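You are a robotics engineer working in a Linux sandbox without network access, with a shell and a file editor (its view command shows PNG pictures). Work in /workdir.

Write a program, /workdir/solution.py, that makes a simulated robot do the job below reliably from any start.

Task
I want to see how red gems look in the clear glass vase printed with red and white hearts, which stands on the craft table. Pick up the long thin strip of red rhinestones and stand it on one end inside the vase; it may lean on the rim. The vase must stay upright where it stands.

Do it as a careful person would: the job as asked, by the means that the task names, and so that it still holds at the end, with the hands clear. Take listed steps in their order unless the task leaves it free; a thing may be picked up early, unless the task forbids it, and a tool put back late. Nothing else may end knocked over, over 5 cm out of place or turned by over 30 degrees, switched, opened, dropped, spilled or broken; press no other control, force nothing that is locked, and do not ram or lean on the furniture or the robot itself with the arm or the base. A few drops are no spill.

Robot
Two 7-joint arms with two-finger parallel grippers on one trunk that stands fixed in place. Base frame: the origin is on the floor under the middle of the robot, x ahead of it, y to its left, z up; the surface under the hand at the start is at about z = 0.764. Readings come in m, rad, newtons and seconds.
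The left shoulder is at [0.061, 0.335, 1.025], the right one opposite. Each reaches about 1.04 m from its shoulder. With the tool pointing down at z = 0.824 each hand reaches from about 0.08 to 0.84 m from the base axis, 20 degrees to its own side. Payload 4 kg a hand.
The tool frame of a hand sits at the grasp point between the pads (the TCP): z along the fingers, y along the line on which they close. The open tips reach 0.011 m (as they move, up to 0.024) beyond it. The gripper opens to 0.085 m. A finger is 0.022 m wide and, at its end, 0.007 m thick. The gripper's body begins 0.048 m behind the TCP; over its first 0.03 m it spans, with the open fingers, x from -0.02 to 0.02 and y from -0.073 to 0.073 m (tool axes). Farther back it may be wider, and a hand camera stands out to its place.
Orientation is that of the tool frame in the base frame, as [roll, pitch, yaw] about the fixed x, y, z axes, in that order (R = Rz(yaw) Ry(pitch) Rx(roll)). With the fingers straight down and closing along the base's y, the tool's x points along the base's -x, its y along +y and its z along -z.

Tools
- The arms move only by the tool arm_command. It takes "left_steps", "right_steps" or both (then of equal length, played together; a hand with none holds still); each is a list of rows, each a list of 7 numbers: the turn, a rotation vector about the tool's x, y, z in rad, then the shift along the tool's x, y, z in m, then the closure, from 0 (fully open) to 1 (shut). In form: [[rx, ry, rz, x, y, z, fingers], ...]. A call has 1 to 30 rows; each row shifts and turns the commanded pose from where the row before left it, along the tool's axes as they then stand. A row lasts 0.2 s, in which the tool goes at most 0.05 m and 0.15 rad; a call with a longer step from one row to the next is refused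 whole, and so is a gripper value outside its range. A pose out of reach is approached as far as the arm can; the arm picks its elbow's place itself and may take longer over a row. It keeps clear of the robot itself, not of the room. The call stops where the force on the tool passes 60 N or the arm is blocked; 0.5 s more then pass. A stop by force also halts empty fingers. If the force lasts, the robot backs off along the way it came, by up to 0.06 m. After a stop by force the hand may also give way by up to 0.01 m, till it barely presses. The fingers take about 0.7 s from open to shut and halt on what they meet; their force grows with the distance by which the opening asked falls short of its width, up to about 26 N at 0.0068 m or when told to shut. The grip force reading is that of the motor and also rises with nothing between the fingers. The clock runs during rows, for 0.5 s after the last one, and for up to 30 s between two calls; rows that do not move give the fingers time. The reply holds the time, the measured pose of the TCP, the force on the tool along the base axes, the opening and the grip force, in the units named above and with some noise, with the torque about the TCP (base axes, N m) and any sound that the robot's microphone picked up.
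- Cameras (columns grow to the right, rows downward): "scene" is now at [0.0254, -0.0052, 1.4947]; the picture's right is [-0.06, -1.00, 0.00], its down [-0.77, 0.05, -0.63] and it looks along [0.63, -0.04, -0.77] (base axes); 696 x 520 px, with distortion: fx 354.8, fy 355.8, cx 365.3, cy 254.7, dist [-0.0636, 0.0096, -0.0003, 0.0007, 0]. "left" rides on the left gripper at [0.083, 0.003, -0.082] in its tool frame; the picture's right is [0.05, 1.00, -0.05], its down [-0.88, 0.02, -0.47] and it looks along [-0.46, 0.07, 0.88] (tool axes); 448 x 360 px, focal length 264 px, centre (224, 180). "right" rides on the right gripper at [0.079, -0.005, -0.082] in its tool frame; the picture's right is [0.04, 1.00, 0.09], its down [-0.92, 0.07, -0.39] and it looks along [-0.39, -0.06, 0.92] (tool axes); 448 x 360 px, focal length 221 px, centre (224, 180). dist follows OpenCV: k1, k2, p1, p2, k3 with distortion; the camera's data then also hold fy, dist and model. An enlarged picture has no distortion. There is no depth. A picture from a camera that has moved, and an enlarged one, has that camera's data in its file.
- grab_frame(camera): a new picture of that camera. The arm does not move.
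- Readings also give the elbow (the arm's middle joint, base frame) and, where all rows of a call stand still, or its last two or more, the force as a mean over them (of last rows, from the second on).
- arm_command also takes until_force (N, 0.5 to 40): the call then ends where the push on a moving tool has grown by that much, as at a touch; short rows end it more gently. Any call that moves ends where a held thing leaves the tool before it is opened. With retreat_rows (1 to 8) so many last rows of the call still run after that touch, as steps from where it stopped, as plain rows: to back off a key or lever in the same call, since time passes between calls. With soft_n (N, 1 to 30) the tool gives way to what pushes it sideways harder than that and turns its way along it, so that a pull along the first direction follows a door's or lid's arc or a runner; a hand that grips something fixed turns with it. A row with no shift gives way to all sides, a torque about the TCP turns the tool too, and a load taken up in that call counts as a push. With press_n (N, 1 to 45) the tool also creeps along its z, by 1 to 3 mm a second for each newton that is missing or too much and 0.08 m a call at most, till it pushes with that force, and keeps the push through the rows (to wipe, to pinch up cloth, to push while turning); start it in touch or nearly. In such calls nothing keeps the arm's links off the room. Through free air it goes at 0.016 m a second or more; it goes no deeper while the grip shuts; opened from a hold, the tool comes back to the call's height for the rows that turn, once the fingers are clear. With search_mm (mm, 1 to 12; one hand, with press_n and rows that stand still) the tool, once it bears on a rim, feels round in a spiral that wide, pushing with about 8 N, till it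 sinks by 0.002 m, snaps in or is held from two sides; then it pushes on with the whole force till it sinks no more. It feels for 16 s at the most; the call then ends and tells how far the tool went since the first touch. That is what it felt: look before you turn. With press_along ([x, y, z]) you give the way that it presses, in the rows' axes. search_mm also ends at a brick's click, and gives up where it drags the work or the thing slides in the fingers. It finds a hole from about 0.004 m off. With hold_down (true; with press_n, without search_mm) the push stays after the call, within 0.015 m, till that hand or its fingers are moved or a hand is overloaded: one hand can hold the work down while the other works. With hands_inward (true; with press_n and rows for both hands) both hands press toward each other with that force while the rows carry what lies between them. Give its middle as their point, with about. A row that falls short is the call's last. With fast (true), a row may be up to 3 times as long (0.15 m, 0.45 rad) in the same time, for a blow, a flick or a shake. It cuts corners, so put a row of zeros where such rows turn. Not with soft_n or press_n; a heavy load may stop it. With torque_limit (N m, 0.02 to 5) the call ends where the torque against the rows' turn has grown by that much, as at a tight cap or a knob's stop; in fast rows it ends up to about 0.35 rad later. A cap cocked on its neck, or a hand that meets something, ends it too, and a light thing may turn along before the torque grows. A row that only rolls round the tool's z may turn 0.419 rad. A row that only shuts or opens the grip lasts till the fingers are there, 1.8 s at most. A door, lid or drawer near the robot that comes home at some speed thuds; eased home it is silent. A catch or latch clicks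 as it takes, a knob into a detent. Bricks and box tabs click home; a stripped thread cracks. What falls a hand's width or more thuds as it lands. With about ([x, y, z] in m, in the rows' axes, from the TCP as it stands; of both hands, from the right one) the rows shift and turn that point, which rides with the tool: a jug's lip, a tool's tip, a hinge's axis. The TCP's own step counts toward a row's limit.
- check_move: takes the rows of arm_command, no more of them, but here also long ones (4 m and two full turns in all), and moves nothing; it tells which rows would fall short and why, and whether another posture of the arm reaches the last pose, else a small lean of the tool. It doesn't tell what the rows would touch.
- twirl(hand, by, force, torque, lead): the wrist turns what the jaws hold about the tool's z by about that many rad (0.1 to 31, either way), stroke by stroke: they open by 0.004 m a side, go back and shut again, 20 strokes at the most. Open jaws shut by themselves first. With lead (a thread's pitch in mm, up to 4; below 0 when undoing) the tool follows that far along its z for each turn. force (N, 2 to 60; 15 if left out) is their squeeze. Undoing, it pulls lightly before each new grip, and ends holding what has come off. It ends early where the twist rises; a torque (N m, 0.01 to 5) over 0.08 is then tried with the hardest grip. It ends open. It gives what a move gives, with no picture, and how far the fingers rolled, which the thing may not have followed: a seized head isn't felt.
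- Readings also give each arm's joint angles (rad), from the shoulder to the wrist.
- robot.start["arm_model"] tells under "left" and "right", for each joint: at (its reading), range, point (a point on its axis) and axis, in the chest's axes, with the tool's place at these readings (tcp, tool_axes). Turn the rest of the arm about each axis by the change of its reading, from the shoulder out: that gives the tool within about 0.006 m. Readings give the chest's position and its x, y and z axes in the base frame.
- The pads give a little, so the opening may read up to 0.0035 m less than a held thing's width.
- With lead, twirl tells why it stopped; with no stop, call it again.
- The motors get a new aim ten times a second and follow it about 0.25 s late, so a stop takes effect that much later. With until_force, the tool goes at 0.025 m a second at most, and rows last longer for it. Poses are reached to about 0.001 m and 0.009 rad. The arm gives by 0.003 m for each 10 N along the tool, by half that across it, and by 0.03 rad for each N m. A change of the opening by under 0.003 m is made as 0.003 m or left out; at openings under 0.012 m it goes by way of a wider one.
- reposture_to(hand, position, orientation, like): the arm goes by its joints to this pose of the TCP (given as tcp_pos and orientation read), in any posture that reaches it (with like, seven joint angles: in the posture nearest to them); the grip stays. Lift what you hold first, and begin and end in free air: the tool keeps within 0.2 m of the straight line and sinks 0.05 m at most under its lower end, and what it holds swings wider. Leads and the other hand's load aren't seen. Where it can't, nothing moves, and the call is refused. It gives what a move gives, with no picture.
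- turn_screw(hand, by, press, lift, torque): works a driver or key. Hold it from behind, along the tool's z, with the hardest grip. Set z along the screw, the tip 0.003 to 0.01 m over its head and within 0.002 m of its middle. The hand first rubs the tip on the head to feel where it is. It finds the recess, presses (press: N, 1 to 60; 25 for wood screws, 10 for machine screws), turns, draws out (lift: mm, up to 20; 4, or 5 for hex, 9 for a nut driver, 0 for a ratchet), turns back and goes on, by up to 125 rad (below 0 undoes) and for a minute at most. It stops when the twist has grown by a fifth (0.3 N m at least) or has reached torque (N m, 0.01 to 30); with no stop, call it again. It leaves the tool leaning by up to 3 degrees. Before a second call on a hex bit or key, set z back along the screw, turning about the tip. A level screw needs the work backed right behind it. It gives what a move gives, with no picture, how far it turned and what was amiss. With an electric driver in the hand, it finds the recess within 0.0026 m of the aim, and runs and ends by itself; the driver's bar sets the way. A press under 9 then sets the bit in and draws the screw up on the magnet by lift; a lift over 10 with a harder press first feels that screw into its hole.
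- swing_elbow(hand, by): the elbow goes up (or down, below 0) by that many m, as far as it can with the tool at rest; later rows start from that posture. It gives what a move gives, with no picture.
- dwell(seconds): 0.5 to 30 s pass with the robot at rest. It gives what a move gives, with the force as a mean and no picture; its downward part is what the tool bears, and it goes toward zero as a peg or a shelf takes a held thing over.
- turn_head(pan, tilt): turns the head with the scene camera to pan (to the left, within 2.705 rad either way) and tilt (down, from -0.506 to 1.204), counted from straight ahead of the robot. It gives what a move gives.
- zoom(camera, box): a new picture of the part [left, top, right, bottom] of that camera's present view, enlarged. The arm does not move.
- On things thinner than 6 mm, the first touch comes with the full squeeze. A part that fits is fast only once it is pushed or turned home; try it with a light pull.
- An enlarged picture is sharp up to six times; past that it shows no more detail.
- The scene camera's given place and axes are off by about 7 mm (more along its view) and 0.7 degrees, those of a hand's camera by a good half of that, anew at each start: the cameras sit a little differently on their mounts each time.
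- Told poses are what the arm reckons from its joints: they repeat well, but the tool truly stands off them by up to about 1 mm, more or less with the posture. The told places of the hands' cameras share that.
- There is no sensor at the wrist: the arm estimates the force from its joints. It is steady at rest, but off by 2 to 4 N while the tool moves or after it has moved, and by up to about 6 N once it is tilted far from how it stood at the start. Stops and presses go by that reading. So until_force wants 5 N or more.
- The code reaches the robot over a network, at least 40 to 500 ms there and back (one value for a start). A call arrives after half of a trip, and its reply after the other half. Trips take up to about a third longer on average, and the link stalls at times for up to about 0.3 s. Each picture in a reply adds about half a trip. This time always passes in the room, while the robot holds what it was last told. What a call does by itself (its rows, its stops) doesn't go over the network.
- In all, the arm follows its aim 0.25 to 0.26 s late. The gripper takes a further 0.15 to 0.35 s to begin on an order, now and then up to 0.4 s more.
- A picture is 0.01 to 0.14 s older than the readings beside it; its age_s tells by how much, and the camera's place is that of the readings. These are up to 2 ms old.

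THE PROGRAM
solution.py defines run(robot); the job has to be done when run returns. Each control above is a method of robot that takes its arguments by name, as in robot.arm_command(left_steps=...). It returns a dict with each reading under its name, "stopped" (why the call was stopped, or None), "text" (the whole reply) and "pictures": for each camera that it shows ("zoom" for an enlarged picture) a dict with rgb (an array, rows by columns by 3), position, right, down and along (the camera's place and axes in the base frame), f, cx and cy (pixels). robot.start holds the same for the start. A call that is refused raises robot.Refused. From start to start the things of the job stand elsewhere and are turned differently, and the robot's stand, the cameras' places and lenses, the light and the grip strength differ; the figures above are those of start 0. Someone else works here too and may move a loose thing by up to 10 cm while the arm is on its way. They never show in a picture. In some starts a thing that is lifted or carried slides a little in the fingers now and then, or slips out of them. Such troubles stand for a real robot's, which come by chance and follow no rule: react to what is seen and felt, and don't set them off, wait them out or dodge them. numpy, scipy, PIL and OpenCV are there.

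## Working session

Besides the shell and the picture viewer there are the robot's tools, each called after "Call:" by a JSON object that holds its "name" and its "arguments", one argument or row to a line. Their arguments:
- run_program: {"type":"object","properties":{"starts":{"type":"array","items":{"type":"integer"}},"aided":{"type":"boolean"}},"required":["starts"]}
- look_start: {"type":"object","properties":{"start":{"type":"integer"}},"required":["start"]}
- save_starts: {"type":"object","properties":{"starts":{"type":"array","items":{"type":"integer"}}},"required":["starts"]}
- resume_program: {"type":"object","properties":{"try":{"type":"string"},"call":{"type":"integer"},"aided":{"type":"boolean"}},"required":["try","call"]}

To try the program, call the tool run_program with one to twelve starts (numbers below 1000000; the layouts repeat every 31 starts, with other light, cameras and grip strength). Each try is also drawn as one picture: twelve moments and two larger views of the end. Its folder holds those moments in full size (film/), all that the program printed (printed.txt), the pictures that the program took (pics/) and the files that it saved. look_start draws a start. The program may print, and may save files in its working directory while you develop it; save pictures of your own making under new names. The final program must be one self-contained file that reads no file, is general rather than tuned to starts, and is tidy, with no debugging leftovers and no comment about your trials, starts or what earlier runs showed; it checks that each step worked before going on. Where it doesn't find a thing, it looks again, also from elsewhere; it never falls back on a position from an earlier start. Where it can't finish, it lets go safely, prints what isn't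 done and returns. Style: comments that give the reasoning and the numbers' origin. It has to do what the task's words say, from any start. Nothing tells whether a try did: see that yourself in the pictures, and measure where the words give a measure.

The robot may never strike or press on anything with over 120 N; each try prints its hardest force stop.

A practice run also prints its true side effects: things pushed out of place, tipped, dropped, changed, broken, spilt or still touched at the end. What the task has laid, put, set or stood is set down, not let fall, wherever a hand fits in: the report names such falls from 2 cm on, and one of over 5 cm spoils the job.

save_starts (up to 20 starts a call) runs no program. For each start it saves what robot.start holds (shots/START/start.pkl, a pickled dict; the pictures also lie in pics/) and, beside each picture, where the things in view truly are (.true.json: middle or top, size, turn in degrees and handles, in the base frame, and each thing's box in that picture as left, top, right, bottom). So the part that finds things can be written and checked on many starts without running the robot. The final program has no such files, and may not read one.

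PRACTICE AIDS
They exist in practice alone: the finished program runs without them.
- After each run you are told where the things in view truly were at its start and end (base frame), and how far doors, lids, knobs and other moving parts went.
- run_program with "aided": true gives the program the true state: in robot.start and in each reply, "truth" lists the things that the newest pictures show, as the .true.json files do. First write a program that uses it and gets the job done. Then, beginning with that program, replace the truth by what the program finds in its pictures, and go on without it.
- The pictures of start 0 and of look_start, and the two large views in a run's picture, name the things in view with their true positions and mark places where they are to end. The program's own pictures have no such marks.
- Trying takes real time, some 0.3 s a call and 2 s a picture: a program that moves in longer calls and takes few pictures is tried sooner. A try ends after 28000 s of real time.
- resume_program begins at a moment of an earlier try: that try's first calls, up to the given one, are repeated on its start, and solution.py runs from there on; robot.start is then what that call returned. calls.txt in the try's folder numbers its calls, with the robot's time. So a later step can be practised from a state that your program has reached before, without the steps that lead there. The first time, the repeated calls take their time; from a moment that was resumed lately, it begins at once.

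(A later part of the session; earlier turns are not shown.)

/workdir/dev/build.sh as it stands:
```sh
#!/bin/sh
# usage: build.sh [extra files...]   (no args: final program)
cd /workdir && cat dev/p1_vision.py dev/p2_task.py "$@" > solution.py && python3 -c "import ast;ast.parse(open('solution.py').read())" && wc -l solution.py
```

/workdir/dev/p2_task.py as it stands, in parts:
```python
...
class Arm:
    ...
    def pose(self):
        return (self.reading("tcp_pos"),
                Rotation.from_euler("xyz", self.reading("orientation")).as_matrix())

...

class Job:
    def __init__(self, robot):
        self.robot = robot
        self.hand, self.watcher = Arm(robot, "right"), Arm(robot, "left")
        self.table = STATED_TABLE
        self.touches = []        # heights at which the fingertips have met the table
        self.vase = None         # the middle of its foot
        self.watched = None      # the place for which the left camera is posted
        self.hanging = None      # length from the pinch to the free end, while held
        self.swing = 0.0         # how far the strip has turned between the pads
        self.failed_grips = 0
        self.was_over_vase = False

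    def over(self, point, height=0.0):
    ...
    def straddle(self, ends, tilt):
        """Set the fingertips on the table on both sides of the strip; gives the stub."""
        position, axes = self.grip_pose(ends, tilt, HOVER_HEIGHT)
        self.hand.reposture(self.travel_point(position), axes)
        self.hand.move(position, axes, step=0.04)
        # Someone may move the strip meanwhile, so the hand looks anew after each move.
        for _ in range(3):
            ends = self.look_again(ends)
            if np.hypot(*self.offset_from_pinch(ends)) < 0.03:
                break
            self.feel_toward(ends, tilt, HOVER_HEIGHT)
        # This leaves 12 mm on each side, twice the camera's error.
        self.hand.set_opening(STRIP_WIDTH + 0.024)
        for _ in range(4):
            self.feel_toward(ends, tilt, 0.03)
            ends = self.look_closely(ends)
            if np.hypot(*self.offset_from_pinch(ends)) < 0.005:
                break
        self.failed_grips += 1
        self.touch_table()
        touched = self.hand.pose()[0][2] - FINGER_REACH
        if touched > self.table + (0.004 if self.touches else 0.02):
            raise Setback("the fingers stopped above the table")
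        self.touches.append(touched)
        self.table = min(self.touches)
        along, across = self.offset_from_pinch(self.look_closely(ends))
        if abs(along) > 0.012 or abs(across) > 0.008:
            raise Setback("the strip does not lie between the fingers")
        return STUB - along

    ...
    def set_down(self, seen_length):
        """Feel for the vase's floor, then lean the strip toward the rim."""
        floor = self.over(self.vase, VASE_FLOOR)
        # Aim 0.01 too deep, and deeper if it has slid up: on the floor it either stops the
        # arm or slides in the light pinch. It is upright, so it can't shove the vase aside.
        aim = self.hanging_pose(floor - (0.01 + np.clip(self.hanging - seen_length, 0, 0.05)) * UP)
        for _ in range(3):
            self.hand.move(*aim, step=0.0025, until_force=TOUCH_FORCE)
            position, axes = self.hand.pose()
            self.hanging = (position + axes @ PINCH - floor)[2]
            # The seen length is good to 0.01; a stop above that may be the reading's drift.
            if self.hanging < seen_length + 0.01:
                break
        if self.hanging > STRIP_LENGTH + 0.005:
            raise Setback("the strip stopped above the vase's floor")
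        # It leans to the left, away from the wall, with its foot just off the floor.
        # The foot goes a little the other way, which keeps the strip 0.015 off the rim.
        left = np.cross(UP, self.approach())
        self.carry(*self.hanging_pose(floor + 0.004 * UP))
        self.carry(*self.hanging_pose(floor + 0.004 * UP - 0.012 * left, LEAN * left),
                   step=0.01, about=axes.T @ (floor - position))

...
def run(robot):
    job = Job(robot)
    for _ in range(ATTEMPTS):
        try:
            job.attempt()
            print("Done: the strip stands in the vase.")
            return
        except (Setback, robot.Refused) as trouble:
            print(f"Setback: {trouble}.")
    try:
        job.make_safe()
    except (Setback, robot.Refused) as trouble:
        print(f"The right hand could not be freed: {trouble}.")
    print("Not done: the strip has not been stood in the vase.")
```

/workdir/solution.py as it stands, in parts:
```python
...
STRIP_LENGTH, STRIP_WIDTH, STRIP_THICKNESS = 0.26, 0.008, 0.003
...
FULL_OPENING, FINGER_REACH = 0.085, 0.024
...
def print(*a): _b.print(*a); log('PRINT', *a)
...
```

Call:
{"name": "run_program", "arguments": {
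  "starts": [103,94,95,98,105],
  "aided": true
}}

```text
start 103: the program ran to its end; ended at 145 s after 80 calls; force stops 0; side effects: none; picture: runs/015_start103/film.png
truly, at the start (base frame, m): rhinestone strip middle [0.606, -0.186, 0.758], turned 164.0 degrees; heart print vase middle [0.819, -0.117, 0.829], turned 96.0 degrees; white paper strip middle [0.653, -0.002, 0.757], its own corners [[0.613, 0.144, 0.757], [0.57, -0.128, 0.757], [0.693, -0.148, 0.757], [0.737, 0.124, 0.757]], 100% lying open; string art plaque middle [0.657, -0.45, 0.917], turned 168.0 degrees
truly, at the end (base frame, m): rhinestone strip middle [0.818, -0.091, 0.885], turned 90.0 degrees; heart print vase middle [0.819, -0.117, 0.829], turned 96.0 degrees; white paper strip middle [0.653, -0.002, 0.757], its own corners [[0.613, 0.144, 0.757], [0.57, -0.128, 0.757], [0.693, -0.148, 0.757], [0.737, 0.124, 0.757]], 100% lying open; teaspoon middle [0.736, 0.196, 0.763], turned -3.0 degrees; gem bowl middle [0.841, 0.109, 0.796], turned -109.0 degrees; white paper sheet middle [0.764, 0.334, 0.757], its own corners [[0.629, 0.448, 0.757], [0.62, 0.232, 0.757], [0.899, 0.221, 0.757], [0.907, 0.437, 0.757]], 100% lying open
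truly, parts that move: easel strut turns from 0 (shut) to 45 (open) degrees: 45.2 at the start, 45.2 to 45.2 on the way, 45.2 at the end; butterfly box flap turns from 0 (shut) to 95 (open) degrees: -0 at the start, -0 to -0 on the way, -0 at the end; butterfly box lid turns from 0 (shut) to 115 (open) degrees: -0 at the start, -0 to -0 on the way, -0 at the end; rose print box flap turns from 0 (shut) to 95 (open) degrees: 0 at the start, 0 to 0 on the way, 0 at the end
TEST ('unseen',)
Setback: the strip is not seen to stand in the vase.
Setback: neither end of the strip can be reached.
Setback: neither end of the strip can be reached.
Setback: neither end of the strip can be reached.
Setback: neither end of the strip can be reached.
Setback: neither end of the strip can be reached.
Setback: neither end of the strip can be reached.
Setback: neither end of the strip can be reached.
Not done: the strip has not been stood in the vase.

start 94: the program ran to its end; ended at 74 s after 47 calls; force stops 0; side effects: none; picture: runs/015_start94/film.png
truly, at the start (base frame, m): rhinestone strip middle [0.66, -0.097, 0.77], turned 179.0 degrees; heart print vase middle [0.844, -0.055, 0.842], turned -84.0 degrees; white paper strip middle [0.698, 0.124, 0.769], its own corners [[0.64, 0.264, 0.769], [0.631, -0.011, 0.769], [0.756, -0.015, 0.769], [0.765, 0.26, 0.769]], 100% lying open; string art plaque middle [0.739, -0.335, 0.929], turned 175.0 degrees
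truly, at the end (base frame, m): rhinestone strip middle [0.836, -0.03, 0.898], turned 100.0 degrees; heart print vase middle [0.844, -0.055, 0.842], turned -84.0 degrees; white paper strip middle [0.698, 0.124, 0.769], its own corners [[0.64, 0.264, 0.769], [0.631, -0.011, 0.769], [0.756, -0.015, 0.769], [0.765, 0.26, 0.769]], 100% lying open; gem bowl middle [0.874, 0.254, 0.808], turned -71.0 degrees; teaspoon middle [0.726, 0.323, 0.776], turned 1.0 degrees; string art plaque middle [0.739, -0.335, 0.929], turned 175.0 degrees; butterfly box flap middle [0.763, -0.29, 0.825], turned to -0.0 degrees (shut 0.0, open 95.0); butterfly box lid middle [0.766, -0.364, 0.855], turned to -0.0 degrees (shut 0.0, open 115.0); paint brush middle [0.87, -0.225, 0.773], turned -9.0 degrees; LED tea light middle [1.011, 0.223, 0.787], turned -99.0 degrees; white paper sheet middle [0.765, 0.472, 0.769], its own corners [[0.616, 0.567, 0.769], [0.636, 0.352, 0.769], [0.914, 0.377, 0.769], [0.894, 0.592, 0.769]], 100% lying open
truly, parts that move: easel strut turns from 0 (shut) to 45 (open) degrees: 45.2 at the start, 45.2 to 45.2 on the way, 45.2 at the end; butterfly box flap turns from 0 (shut) to 95 (open) degrees: -0 at the start, -0 to -0 on the way, -0 at the end; butterfly box lid turns from 0 (shut) to 115 (open) degrees: -0 at the start, -0 to -0 on the way, -0 at the end; rose print box flap turns from 0 (shut) to 95 (open) degrees: 0 at the start, 0 to 0 on the way, 0 at the end; bead case lid turns from 0 (shut) to 130 (open) degrees: -0 at the start, -0 to -0 on the way, -0 at the end
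TEST ('unseen',)
Setback: the strip is not seen to stand in the vase.
Setback: neither end of the strip can be reached.
Setback: neither end of the strip can be reached.
Setback: neither end of the strip can be reached.
Setback: neither end of the strip can be reached.
Setback: neither end of the strip can be reached.
Setback: neither end of the strip can be reached.
Setback: neither end of the strip can be reached.
Not done: the strip has not been stood in the vase.

start 95: the program ran to its end; ended at 120 s after 58 calls; force stops 0; side effects: none; picture: runs/015_start95/film.png
truly, at the start (base frame, m): rhinestone strip middle [0.785, -0.186, 0.758], turned -3.0 degrees; heart print vase middle [0.911, 0.073, 0.829], turned -83.0 degrees; string art plaque middle [0.698, -0.379, 0.914], turned 164.0 degrees; easel strut middle [0.687, -0.416, 0.89], turned to 45.2 degrees (shut 0.0, open 45.0)
truly, at the end (base frame, m): rhinestone strip middle [0.908, 0.099, 0.885], turned -81.0 degrees; heart print vase middle [0.911, 0.073, 0.829], turned -83.0 degrees; teaspoon middle [0.707, 0.25, 0.764], turned 18.0 degrees; gem bowl middle [0.864, 0.21, 0.796], turned -131.0 degrees; white paper sheet middle [0.741, 0.409, 0.757], its own corners [[0.593, 0.505, 0.757], [0.611, 0.29, 0.757], [0.889, 0.313, 0.757], [0.871, 0.529, 0.757]], 100% lying open; white paper strip middle [0.671, 0.062, 0.757], its own corners [[0.614, 0.202, 0.757], [0.603, -0.073, 0.757], [0.728, -0.078, 0.757], [0.739, 0.197, 0.757]], 100% lying open; paint dish middle [0.968, 0.306, 0.77], turned -92.0 degrees; sponge middle [0.67, 0.582, 0.773]; large wooden heart middle [0.981, 0.434, 0.759], turned -69.0 degrees; LED tea light middle [1.014, 0.218, 0.774],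 turned -109.0 degrees; rinse cup middle [1.06, 0.348, 0.799], turned -35.0 degrees; LED tea light middle [1.017, 0.148, 0.774], turned -64.0 degrees; gem tray middle [0.88, 0.589, 0.763], turned -88.0 degrees
truly, parts that move: easel strut turns from 0 (shut) to 45 (open) degrees: 45.2 at the start, 45.2 to 45.2 on the way, 45.2 at the end; butterfly box flap turns from 0 (shut) to 95 (open) degrees: -0 at the start, -0 to -0 on the way, -0 at the end; butterfly box lid turns from 0 (shut) to 115 (open) degrees: -0 at the start, -0 to -0 on the way, -0 at the end; bead case lid turns from 0 (shut) to 130 (open) degrees: -0 at the start, -0 to -0 on the way, -0 at the end
TEST ('tilt',)
Done: the strip stands in the vase.

start 98: the program ran to its end; ended at 294 s after 174 calls; force stops 0; side effects: none; picture: runs/015_start98/film.png
truly, at the start (base frame, m): rhinestone strip middle [0.619, -0.144, 0.754], turned 12.0 degrees; heart print vase middle [0.96, -0.072, 0.826], turned -37.0 degrees; string art plaque middle [0.663, -0.403, 0.907], turned 172.0 degrees; white paper strip middle [0.668, 0.04, 0.753], its own corners [[0.616, 0.182, 0.753], [0.595, -0.092, 0.753], [0.719, -0.102, 0.753], [0.741, 0.172, 0.753]], 100% lying open; easel strut middle [0.658, -0.439, 0.884], turned to 45.2 degrees (shut 0.0, open 45.0)
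truly, at the end (base frame, m): rhinestone strip middle [0.96, -0.046, 0.882], turned 95.0 degrees; heart print vase middle [0.96, -0.072, 0.826], turned -37.0 degrees; gem bowl middle [0.859, 0.168, 0.792], turned -144.0 degrees; teaspoon middle [0.721, 0.239, 0.76], turned -4.0 degrees; white paper strip middle [0.667, 0.043, 0.753], its own corners [[0.616, 0.185, 0.753], [0.594, -0.089, 0.753], [0.718, -0.099, 0.753], [0.741, 0.175, 0.753]], 100% lying open; paint dish middle [0.941, 0.282, 0.767], turned -122.0 degrees; jar lid middle [1.043, 0.13, 0.82], turned -85.0 degrees; LED tea light middle [0.973, 0.095, 0.771], turned -64.0 degrees; white paper sheet middle [0.751, 0.384, 0.753], its own corners [[0.607, 0.486, 0.753], [0.616, 0.27, 0.753], [0.895, 0.282, 0.753], [0.885, 0.498, 0.753]], 100% lying open; pearl bead jar middle [1.043, 0.13, 0.788], turned -85.0 degrees; LED tea light middle [1.031, 0.205, 0.771], turned -49.0 degrees; nozzle cap middle [1.047, -0.302, 0.863], turned -98.0 degrees; paint brush middle [0.731, -0.287, 0.757], turned -33.0 degrees; string art plaque middle [0.663, -0.403, 0.907], turned 172.0 degrees; butterfly box flap middle [0.689, -0.359, 0.809], turned to -0.0 degrees (shut 0.0, open 95.0); rinse cup middle [1.122, 0.251, 0.796], turned -78.0 degrees
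truly, parts that move: easel strut turns from 0 (shut) to 45 (open) degrees: 45.2 at the start, 45.2 to 45.2 on the way, 45.2 at the end; butterfly box flap turns from 0 (shut) to 95 (open) degrees: -0 at the start, -0 to -0 on the way, -0 at the end; butterfly box lid turns from 0 (shut) to 115 (open) degrees: -0 at the start, -0 to -0 on the way, -0 at the end; rose print box flap turns from 0 (shut) to 95 (open) degrees: 0 at the start, 0 to 0 on the way, 0 at the end
TEST ('setback', 7)
Setback: the strip slipped out of the fingers.
Setback: test.
Setback: the right arm stopped in row 11 (right hand): the held thing left the tool; the commanded pose is now the measured one.
Done: the strip stands in the vase.

start 105: the program ran to its end; ended at 238 s after 123 calls; force stops 0; side effects: none; picture: runs/015_start105/film.png
truly, at the start (base frame, m): rhinestone strip middle [0.601, -0.093, 0.751], turned 165.0 degrees; heart print vase middle [0.95, 0.11, 0.823], turned -28.0 degrees
truly, at the end (base frame, m): rhinestone strip middle [0.793, -0.048, 0.751], turned -96.0 degrees; heart print vase middle [0.95, 0.11, 0.823], turned -28.0 degrees; string art plaque middle [0.706, -0.306, 0.909], turned 160.0 degrees; gem bowl middle [0.83, 0.273, 0.789], turned -56.0 degrees; teaspoon middle [0.687, 0.341, 0.757], turned -1.0 degrees; white paper sheet middle [0.707, 0.484, 0.75], its own corners [[0.556, 0.574, 0.75], [0.582, 0.359, 0.75], [0.859, 0.394, 0.75], [0.832, 0.608, 0.75]], 100% lying open; paint dish middle [0.92, 0.427, 0.764], turned -97.0 degrees; butterfly box lid middle [0.727, -0.338, 0.836], turned to -0.0 degrees (shut 0.0, open 115.0); butterfly box flap middle [0.741, -0.265, 0.806], turned to -0.0 degrees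 (shut 0.0, open 95.0); jar lid middle [1.041, 0.268, 0.817], turned -142.0 degrees; LED tea light middle [0.993, 0.339, 0.768], turned -54.0 degrees; LED tea light middle [0.946, 0.229, 0.768], turned -75.0 degrees; butterfly box middle [0.727, -0.337, 0.792], turned 169.0 degrees; large wooden heart middle [0.953, 0.532, 0.753], turned -94.0 degrees; pearl bead jar middle [1.041, 0.268, 0.785], turned -142.0 degrees; white paper strip middle [0.652, 0.134, 0.75], its own corners [[0.589, 0.271, 0.75], [0.59, -0.004, 0.75], [0.715, -0.004, 0.75], [0.714, 0.271, 0.75]], 100% lying open
truly, parts that move: butterfly box flap turns from 0 (shut) to 95 (open) degrees: -0 at the start, -0 to -0 on the way, -0 at the end; butterfly box lid turns from 0 (shut) to 115 (open) degrees: -0 at the start, -0 to -0 on the way, -0 at the end; easel strut turns from 0 (shut) to 45 (open) degrees: 45.2 at the start, 45 to 45.2 on the way, 45 at the end; bead case lid turns from 0 (shut) to 130 (open) degrees: -0 at the start, -0 to -0 on the way, -0 at the end; rose print box flap turns from 0 (shut) to 95 (open) degrees: 0 at the start, 0 to 0 on the way, 0 at the end; rose print box lid turns from 0 (shut) to 115 (open) degrees: -0 at the start, -0 to -0 on the way, -0 at the end
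TEST ('drop', 5)
Setback: the strip slipped out of the fingers.
Setback: the fingers stopped above the table.
Setback: the fingers stopped above the table.
Setback: the fingers stopped above the table.
Setback: the fingers stopped above the table.
Setback: the fingers stopped above the table.
Setback: the fingers stopped above the table.
Setback: the fingers stopped above the table.
Not done: the strip has not been stood in the vase.
```

```bash
cd /workdir && dev/lg 015_start98 125 | grep -v 'find_strip\|<pic>\|find_hearts\|fit_vase\|offset_from\|look_\|locate_\|watch_vase\|strip_stands\|> plan\|> straddle' | awk '!(/arm r/ && prev==substr($0,index($0,"["),5) && !/heard|stopped/ && z==substr($6,1,4)) {print} {prev=substr($0,index($0,"["),5); z=substr($6,1,4)}' | sed -n 10,125p | cut -c1-112
```

```text
    rep r 13.9 [0.481, -0.1736, 1.1038] F [0.2, 0.1, 2.4] w 0.0852 0.0 
    arm r 15.7 [0.5197, -0.1577, 0.9069] F [0.4, 1.3, 1.4] w 0.0852 0.1 
    grab_frame right ([0.619, -0.144, 0.754], 12.0, [0.753, 0.756]) ([0.96, -0.072, 0.826], -37.0, [0.753, 0.899
    arm r 18.4 [0.5196, -0.1584, 0.9071] F [0.4, 1.5, 0.8] w 0.0315 0.0 
    arm r 22.7 [0.5178, -0.1596, 0.8166] F [-0.2, 1.1, 2.1] w 0.0315 0.0 
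    grab_frame right ([0.619, -0.144, 0.754], 12.0, [0.753, 0.756]) ([0.96, -0.072, 0.826], -37.0, [0.753, 0.899
> touch_table
    arm r 27.9 [0.5181, -0.1597, 0.7767] F [0.3, 0.6, 2.6] w 0.0315 0.6 stopped in row 23 (right hand): the forc
    grab_frame right ([0.619, -0.144, 0.754], 12.0, [0.753, 0.756]) ([0.96, -0.072, 0.826], -37.0, [0.753, 0.899
  = straddle 0.0274
> pinch
    arm r 30.2 [0.5187, -0.1597, 0.7776] F [1.2, 0.5, 4.1] w 0.0081 1.0 
  = squeeze 0.9000
    arm r 33.7 [0.5176, -0.1598, 0.7775] F [1.6, 1.6, 4.1] w 0.0129 0.0 
  = squeeze 11.3667
    arm r 40.4 [0.5177, -0.1606, 0.7774] F [1.6, 0.1, 4.9] w 0.0132 0.1 
  = squeeze 11.6000
    arm r 47.2 [0.5177, -0.1584, 0.7775] F [1.4, 1.7, 4.5] w 0.0132 0.0 
  = squeeze 0.1000
    arm r 52.4 [0.5173, -0.1587, 0.7775] F [1.0, 1.5, 4.3] w 0.0132 0.0 
  = squeeze 13.8000
    arm r 57.6 [0.5176, -0.1604, 0.7775] F [1.6, -0.6, 4.5] w 0.0132 0.1 
  = squeeze 7.8000
> swing_round
    arm r 64.4 [0.5176, -0.1601, 0.877] F [0.3, -0.3, 1.0] w 0.0069 0.1 
  = squeeze 0.1000
PRINT Setback: the strip slipped out of the fingers.
    arm r 66.6 [0.5175, -0.1601, 0.8764] F [0.1, -0.2, 1.0] w 0.0069 0.1 
  = squeeze 0.0667
> let_go
    arm r 69.5 [0.5175, -0.1601, 0.8763] F [0.1, -0.2, 1.1] w 0.03 0.1 
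    arm r 70.5 [0.5177, -0.1594, 0.8964] F [0.7, -0.4, -0.7] w 0.03 0.1 
    arm r 72.0 [0.4806, -0.1734, 1.0929] F [0.4, 0.1, 0.5] w 0.03 0.0 
    zoom left ([0.617, -0.138, 0.754], 12.0, [0.753, 0.756]) ([0.96, -0.072, 0.826], -37.0, [0.753, 0.899])
    grab_frame right ([0.617, -0.138, 0.754], 12.0, [0.753, 0.756]) ([0.96, -0.072, 0.826], -37.0, [0.753, 0.899
  = plan_grip [[ 0.4921 -0.1602  0.7542] [ 0.7522 -0.1048  0.7542]] 0.0000
    rep r 76.3 [0.4801, -0.1707, 1.0928] F [0.3, -0.9, 1.0] w 0.0852 0.1 
    arm r 78.0 [0.5212, -0.1541, 0.8952] F [-0.5, 1.7, 0.9] w 0.0852 0.0 
    grab_frame right ([0.617, -0.138, 0.754], 12.0, [0.753, 0.756]) ([0.96, -0.072, 0.826], -37.0, [0.753, 0.899
    arm r 80.9 [0.5212, -0.1545, 0.8951] F [-0.3, 1.6, 0.5] w 0.0324 0.1 
    arm r 85.1 [0.5196, -0.1541, 0.8057] F [-0.7, 1.6, 2.5] w 0.0324 0.1 
    grab_frame right ([0.617, -0.138, 0.754], 12.0, [0.753, 0.756]) ([0.96, -0.072, 0.826], -37.0, [0.753, 0.899
> touch_table
    arm r 89.3 [0.5196, -0.1542, 0.7764] F [-0.3, 0.4, 3.0] w 0.0324 0.0 stopped in row 17 (right hand): the for
    grab_frame right ([0.617, -0.138, 0.754], 12.0, [0.753, 0.756]) ([0.96, -0.072, 0.826], -37.0, [0.753, 0.899
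  = straddle 0.0302
> pinch
    arm r 91.4 [0.5201, -0.1544, 0.7775] F [0.6, -0.2, 3.6] w 0.0081 2.3 
  = squeeze 2.4667
> swing_round
    arm r 95.2 [0.5192, -0.1543, 0.8765] F [0.0, 0.3, 1.4] w 0.0081 2.3 
    arm r 97.5 [0.4227, -0.1011, 0.8767] F [0.7, 1.0, 1.1] w 0.0081 3.0 
    arm r 100.8 [0.5052, 0.0184, 0.8758] F [-1.7, 0.7, 1.1] w 0.0081 2.4 
    arm r 104.2 [0.6203, -0.0699, 0.8761] F [-0.9, 0.1, 0.7] w 0.0081 2.8 
> hang_into_vase
    arm r 108.5 [0.7927, -0.088, 1.1677] F [0.6, 3.5, 2.1] w 0.0081 2.6 
    zoom left ([0.816, -0.085, 1.069], -64.0, [0.939, 1.199]) ([0.96, -0.072, 0.826], -37.0, [0.753, 0.899])
> line_up
    arm r 110.6 [0.9429, -0.0712, 1.1671] F [-1.3, 4.1, 3.2] w 0.0081 2.8 
PRINT Setback: test.
> put_back
    arm r 111.3 [0.9436, -0.0717, 1.1678] F [-0.8, 4.2, 2.8] w 0.0081 2.4 
    arm r 114.2 [0.6696, -0.0631, 1.1689] F [-0.6, 3.2, 1.5] w 0.0081 2.9 
    arm r 117.8 [0.6179, -0.068, 0.8777] F [0.3, 0.6, 2.1] w 0.0081 2.2 
> touch_table
    arm r 124.3 [0.6189, -0.0688, 0.8177] F [0.3, 0.6, 1.9] w 0.0081 2.6 
    arm r 129.6 [0.6196, -0.0686, 0.7788] F [1.1, 1.1, 2.7] w 0.0081 2.2 stopped in row 23 (right hand): the for
> let_go
    arm r 131.6 [0.6185, -0.0689, 0.7787] F [1.6, 1.3, 1.5] w 0.03 0.0 
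    arm r 133.3 [0.6187, -0.069, 0.896] F [1.2, 0.1, 0.7] w 0.03 0.1 
    arm r 135.2 [0.4662, -0.1427, 1.0915] F [0.4, 0.7, 0.7] w 0.03 0.0 
    zoom left ([0.52, -0.078, 0.755], -173.0, [0.753, 0.756]) ([0.96, -0.072, 0.826], -37.0, [0.753, 0.899])
  = standing_score 0.4809
    grab_frame right ([0.52, -0.078, 0.755], -173.0, [0.753, 0.756]) ([0.96, -0.072, 0.826], -37.0, [0.753, 0.89
  = plan_grip [[ 0.3871 -0.0955  0.7539] [ 0.578  -0.0754  0.7539]] 0.0000
    rep r 147.7 [0.4337, -0.0816, 1.0926] F [-0.1, -0.1, 1.4] w 0.0849 0.0 
    arm r 149.2 [0.4173, -0.0919, 0.8946] F [-0.1, 1.7, 2.1] w 0.0849 0.1 
    grab_frame right ([0.52, -0.078, 0.755], -173.0, [0.753, 0.756]) ([0.96, -0.072, 0.826], -37.0, [0.753, 0.89
    arm r 152.0 [0.4172, -0.092, 0.8946] F [-0.4, 1.5, 2.1] w 0.0321 0.1 
    arm r 156.2 [0.421, -0.0837, 0.8046] F [0.0, 0.8, 3.0] w 0.0321 0.1 
    grab_frame right ([0.52, -0.078, 0.755], -173.0, [0.753, 0.756]) ([0.96, -0.072, 0.826], -37.0, [0.753, 0.89
> touch_table
    arm r 160.2 [0.4211, -0.0836, 0.7766] F [-1.1, -0.3, 3.8] w 0.0321 0.0 stopped in row 17 (right hand): the f
    grab_frame right ([0.52, -0.078, 0.755], -173.0, [0.753, 0.756]) ([0.96, -0.072, 0.826], -37.0, [0.753, 0.89
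  = straddle 0.0301
> pinch
    arm r 163.2 [0.4215, -0.0832, 0.7776] F [-0.9, 1.2, 4.5] w 0.0081 12.1 
  = squeeze 12.2000
    arm r 166.4 [0.4215, -0.0833, 0.7776] F [-1.1, 2.3, 4.4] w 0.0132 0.1 
  = squeeze 0.0667
    arm r 171.8 [0.4215, -0.0833, 0.7773] F [-1.1, 2.1, 4.6] w 0.0132 0.0 
  = squeeze 15.3000
    arm r 177.2 [0.4215, -0.0848, 0.7775] F [-0.8, 0.0, 5.0] w 0.0132 0.0 
  = squeeze 0.1333
    arm r 182.4 [0.4211, -0.0842, 0.7773] F [-0.5, 0.4, 5.5] w 0.0129 0.0 
  = squeeze 10.4000
    arm r 189.4 [0.4211, -0.0841, 0.7775] F [-0.5, 1.2, 5.0] w 0.0132 0.1 
  = squeeze 12.5667
    arm r 196.5 [0.4209, -0.0828, 0.7775] F [0.1, 2.0, 4.6] w 0.0132 0.1 
  = squeeze 7.5333
> swing_round
    arm r 201.3 [0.421, -0.0838, 0.8773] F [0.8, 1.5, -0.9] w 0.0081 7.7 
    arm r 204.6 [0.4703, 0.0079, 0.8768] F [-0.4, 0.8, 1.1] w 0.0117 0.3 stopped in row 11 (right hand): the hel
PRINT Setback: the right arm stopped in row 11 (right hand): the held thing left the tool; the commanded pose is
    arm r 205.3 [0.4703, 0.0078, 0.8766] F [-0.4, 0.5, 1.2] w 0.0069 0.1 
  = squeeze 0.1667
> let_go
    arm r 208.0 [0.4703, 0.0077, 0.8767] F [-0.4, 0.5, 1.1] w 0.03 0.2 
    arm r 208.7 [0.4706, 0.0079, 0.8964] F [0.0, 1.9, -0.8] w 0.03 0.1 
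    arm r 210.5 [0.4056, -0.0463, 1.0926] F [-0.5, 1.1, 0.4] w 0.03 0.0 
    zoom left ([0.519, -0.081, 0.754], 129.0, [0.753, 0.756]) ([0.96, -0.072, 0.826], -37.0, [0.753, 0.899])
  = standing_score 0.4775
    grab_frame right ([0.519, -0.081, 0.754], 129.0, [0.753, 0.756]) ([0.96, -0.072, 0.826], -37.0, [0.753, 0.89
  = plan_grip [[ 0.4444  0.0233  0.7539] [ 0.6064 -0.1877  0.7539]] 0.0000
    rep r 215.7 [0.4068, -0.0473, 1.0918] F [0.6, 0.8, 2.0] w 0.0852 0.0 
    arm r 217.6 [0.4622, -0.0003, 0.8947] F [0.1, 0.9, 0.9] w 0.0852 0.0 
```

```bash
cd /workdir && dev/lg 015_start105 125 | grep 'plan_grip \|PRINT\|stopped in\|grab_frame right' | uniq | head -30
```

```text
PRINT TEST ('drop', 5)
    grab_frame right ([0.601, -0.093, 0.751], 165.0, [0.75, 0.753]) ([0.95, 0.11, 0.823], -28.0, [0.75, 0.896])
  = plan_grip [[ 0.4624 -0.0622  0.7655] [ 0.7077 -0.1279  0.7655]] 0.0000
    grab_frame right ([0.601, -0.093, 0.751], 165.0, [0.75, 0.753]) ([0.95, 0.11, 0.823], -28.0, [0.75, 0.896])
    arm r 26.2 [0.4943, -0.0667, 0.7733] F [0.7, -0.8, -0.2] w 0.0316 0.2 stopped in row 25 (right hand): the force on the to
    grab_frame right ([0.601, -0.093, 0.751], 165.0, [0.75, 0.753]) ([0.95, 0.11, 0.823], -28.0, [0.75, 0.896])
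PRINT Setback: the strip slipped out of the fingers.
    grab_frame right ([0.793, -0.048, 0.751], -96.0, [0.75, 0.753]) ([0.95, 0.11, 0.823], -28.0, [0.75, 0.896])
  = plan_grip [[ 0.7762 -0.2007  0.7508] [ 0.8035  0.0598  0.7508]] 0.4000
    grab_frame right ([0.793, -0.048, 0.751], -96.0, [0.75, 0.753]) ([0.95, 0.11, 0.823], -28.0, [0.75, 0.896])
    arm r 97.4 [0.7821, -0.1615, 0.7942] F [0.8, 0.4, 1.0] w 0.0324 0.1 stopped in row 6 (right hand): the force on the tool 
PRINT Setback: the fingers stopped above the table.
    grab_frame right ([0.793, -0.048, 0.751], -96.0, [0.75, 0.753]) ([0.95, 0.11, 0.823], -28.0, [0.75, 0.896])
  = plan_grip [[ 0.7783 -0.1808  0.7508] [ 0.8052  0.0757  0.7508]] 0.4000
    grab_frame right ([0.793, -0.048, 0.751], -96.0, [0.75, 0.753]) ([0.95, 0.11, 0.823], -28.0, [0.75, 0.896])
    arm r 118.9 [0.7831, -0.1614, 0.7925] F [-1.4, 0.8, 1.9] w 0.0324 0.1 stopped in row 7 (right hand): the force on the too
PRINT Setback: the fingers stopped above the table.
    grab_frame right ([0.793, -0.048, 0.751], -96.0, [0.75, 0.753]) ([0.95, 0.11, 0.823], -28.0, [0.75, 0.896])
  = plan_grip [[ 0.7783 -0.1808  0.7508] [ 0.8052  0.0757  0.7508]] 0.4000
    grab_frame right ([0.793, -0.048, 0.751], -96.0, [0.75, 0.753]) ([0.95, 0.11, 0.823], -28.0, [0.75, 0.896])
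    arm r 140.4 [0.7833, -0.1621, 0.7931] F [1.4, -0.2, 2.3] w 0.032 0.1 stopped in row 7 (right hand): the force on the tool
PRINT Setback: the fingers stopped above the table.
    grab_frame right ([0.793, -0.048, 0.751], -96.0, [0.75, 0.753]) ([0.95, 0.11, 0.823], -28.0, [0.75, 0.896])
  = plan_grip [[ 0.7783 -0.1808  0.7508] [ 0.805   0.0737  0.7508]] 0.4000
    grab_frame right ([0.793, -0.048, 0.751], -96.0, [0.75, 0.753]) ([0.95, 0.11, 0.823], -28.0, [0.75, 0.896])
    arm r 162.1 [0.7826, -0.1613, 0.7931] F [-2.0, -0.1, 1.8] w 0.0316 0.1 stopped in row 7 (right hand): the force on the to
PRINT Setback: the fingers stopped above the table.
    grab_frame right ([0.793, -0.048, 0.751], -96.0, [0.75, 0.753]) ([0.95, 0.11, 0.823], -28.0, [0.75, 0.896])
  = plan_grip [[ 0.7783 -0.1808  0.7508] [ 0.8052  0.0757  0.7508]] 0.4000
    grab_frame right ([0.793, -0.048, 0.751], -96.0, [0.75, 0.753]) ([0.95, 0.11, 0.823], -28.0, [0.75, 0.896])
```

```bash
cd /workdir && python3 - <<'E'
def rep(a,b):
    global s
    assert s.count(a)==1,(s.count(a),a)
    s=s.replace(a,b)
p='dev/p2_task.py'; s=open(p).read()
rep('print("Not done: the strip has not been stood in the vase.")','print("Not done: the strip is not seen to stand in the vase.")')
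rep('''        if self.hanging > STRIP_LENGTH + 0.005:
''','''        # No more than the whole strip can hang; let go from higher up, it would fall.
        if self.hanging > STRIP_LENGTH:
''')
rep('''        touched = self.hand.pose()[0][2] - FINGER_REACH
''','''        touched = self.hand.pose()[0][2] - FINGER_REACH
        # Touches repeat within about 2 mm; the stated height is good to 0.01.
''')
rep('''class Job:
    def __init__''','''class Job:
    """The steps of the job, and what has been found out so far."""

    def __init__''')
rep('''        self.failed_grips = 0
        self.was_over_vase = False
''','''        self.failed_grips = 0    # since the last good one
        self.was_over_vase = False
''')
open(p,'w').write(s)
E
dev/build.sh; python3 -m pyflakes solution.py 2>&1 | head; awk 'length>100' solution.py; sed -n '/    # The strip on the table/,/    def pinch/p' solution.py
```

```text
901 solution.py
python3.13: No module named pyflakes
    # The strip on the table

    def strip_views(self):
        yield self.grab("right")
        yield self.grab("scene")
        for y in (-0.2, 0.0):
            # From here the hand's camera looks ahead over all that the arm can reach.
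            self.hand.reposture(self.over([0.4, y], TRAVEL_HEIGHT), axes_from([-1, 0, 0], -UP))
            yield self.grab("right")
            yield self.grab("scene")

    def locate_strip(self):
        best_score, best_ends = 0.0, None
        for picture in self.strip_views():
            score, ends = find_strip(picture, self.over([0.65, -0.1]), 0.45)
            if score > 0.65 * STRIP_LENGTH:
                return ends
            if score > best_score:
                best_score, best_ends = score, ends
        # Other lines on the table, such as the brush, are worth a third of it at most.
        if best_score < 0.4 * STRIP_LENGTH:
            raise Setback("the strip was not found")
        return best_ends

    def grip_pose(self, ends, tilt, height):
        """The pose with the pads this high over the pinch near the first of these ends.

        The tool's x points away from the strip, so the camera looks along it.
        """
        along = level(ends[1] - ends[0])
        axes = axes_from(-along, -UP) @ turn([0, -tilt, 0])
        return self.over(ends[0] + STUB * along, height) - axes @ PINCH, axes

    def can_take(self, ends, tilt):
        # The hand and its camera take up 0.08 round the end, and the strip is lifted by 0.1.
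        return (np.linalg.norm((ends[0] - self.vase)[:2]) > VASE_RADIUS + 0.08
                and self.hand.posture_for(*self.grip_pose(ends, tilt, 0.1)) is not None)

    def plan_grip(self, ends):
        """The ends, with the one to take first, and the tilt that reaches it."""
        # The end nearer to the robot's middle is also the one farther from the clutter.
        choices = sorted((ends, ends[::-1]), key=lambda choice: np.linalg.norm(choice[0]))
        # After two failures at one end, the other gets its turn.
        if self.failed_grips % 3 == 2:
            choices.reverse()
        # Fingers tilted ahead by 0.4 reach 0.1 farther, and the camera still clears the table.
        for tilt in (0.0, 0.4):
            for choice in choices:
                if self.can_take(choice, tilt):
                    return choice, tilt
        raise Setback("neither end of the strip can be reached")

    def look_again(self, ends):
        """The strip's ends, in the same order, from a hand's length above it."""
        score, seen = find_strip(self.grab("right"), self.over(ends.mean(0)), 0.25)
        if score < 0.35 * STRIP_LENGTH:
            raise Setback("the strip is no longer where it was")
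        return seen if (seen[1] - seen[0]) @ (ends[1] - ends[0]) > 0 else seen[::-1]

    def look_closely(self, ends):
        """The first end and a point farther along, from just above the strip."""
        along = level(ends[1] - ends[0])
        angles = np.arctan2(along[1], along[0]) + np.radians(np.arange(-10, 10.1, 0.5))
        score, seen = find_strip(self.grab("right"), self.over(ends[0] + 0.05 * along),
                                 0.12, 0.001, angles)
        # So close, the view may hold no more than 0.08 of it, partly shaded by the fingers.
        if score < 0.03:
            raise Setback("the strip is no longer under the hand")
        return seen

    def offset_from_pinch(self, ends):
        """How far along and across the strip its wanted pinch lies from the pads' middle."""
        position, axes = self.hand.pose()
        along = level(ends[1] - ends[0])
        offset = ends[0] + STUB * along - position - axes @ PINCH
        return offset @ along, offset @ np.cross(UP, along)

    def touch_table(self):
        # The aim puts the fingertips 0.025 under the table as it is known, twice its doubt.
        aim = self.over(self.hand.aim[0], FINGER_REACH - 0.025)
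        if not self.hand.move(aim, step=0.002, until_force=TOUCH_FORCE):
            raise Setback("the fingers did not meet the table")

    def feel_toward(self, ends, tilt, height):
        if self.hand.move(*self.grip_pose(ends, tilt, height), until_force=2 * TOUCH_FORCE):
            self.failed_grips += 1
            raise Setback("the hand met something on its way to the strip")

    def straddle(self, ends, tilt):
        """Set the fingertips on the table on both sides of the strip; gives the stub."""
        position, axes = self.grip_pose(ends, tilt, HOVER_HEIGHT)
        self.hand.reposture(self.travel_point(position), axes)
        self.hand.move(position, axes, step=0.04)
        # Someone may move the strip meanwhile, so the hand looks anew after each move.
        for _ in range(3):
            ends = self.look_again(ends)
            if np.hypot(*self.offset_from_pinch(ends)) < 0.03:
                break
            self.feel_toward(ends, tilt, HOVER_HEIGHT)
        # This leaves 12 mm on each side, twice the camera's error.
        self.hand.set_opening(STRIP_WIDTH + 0.024)
        for _ in range(4):
            self.feel_toward(ends, tilt, 0.03)
            ends = self.look_closely(ends)
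            if np.hypot(*self.offset_from_pinch(ends)) < 0.005:
                break
        self.failed_grips += 1
        self.touch_table()
        touched = self.hand.pose()[0][2] - FINGER_REACH
        # Touches repeat within about 2 mm; the stated height is good to 0.01.
        if touched > self.table + (0.004 if self.touches else 0.02):
            raise Setback("the fingers stopped above the table")
        self.touches.append(touched)
        self.table = min(self.touches)
        along, across = self.offset_from_pinch(self.look_closely(ends))
        if abs(along) > 0.012 or abs(across) > 0.008:
            raise Setback("the strip does not lie between the fingers")
        return STUB - along

    def pinch(self):
```

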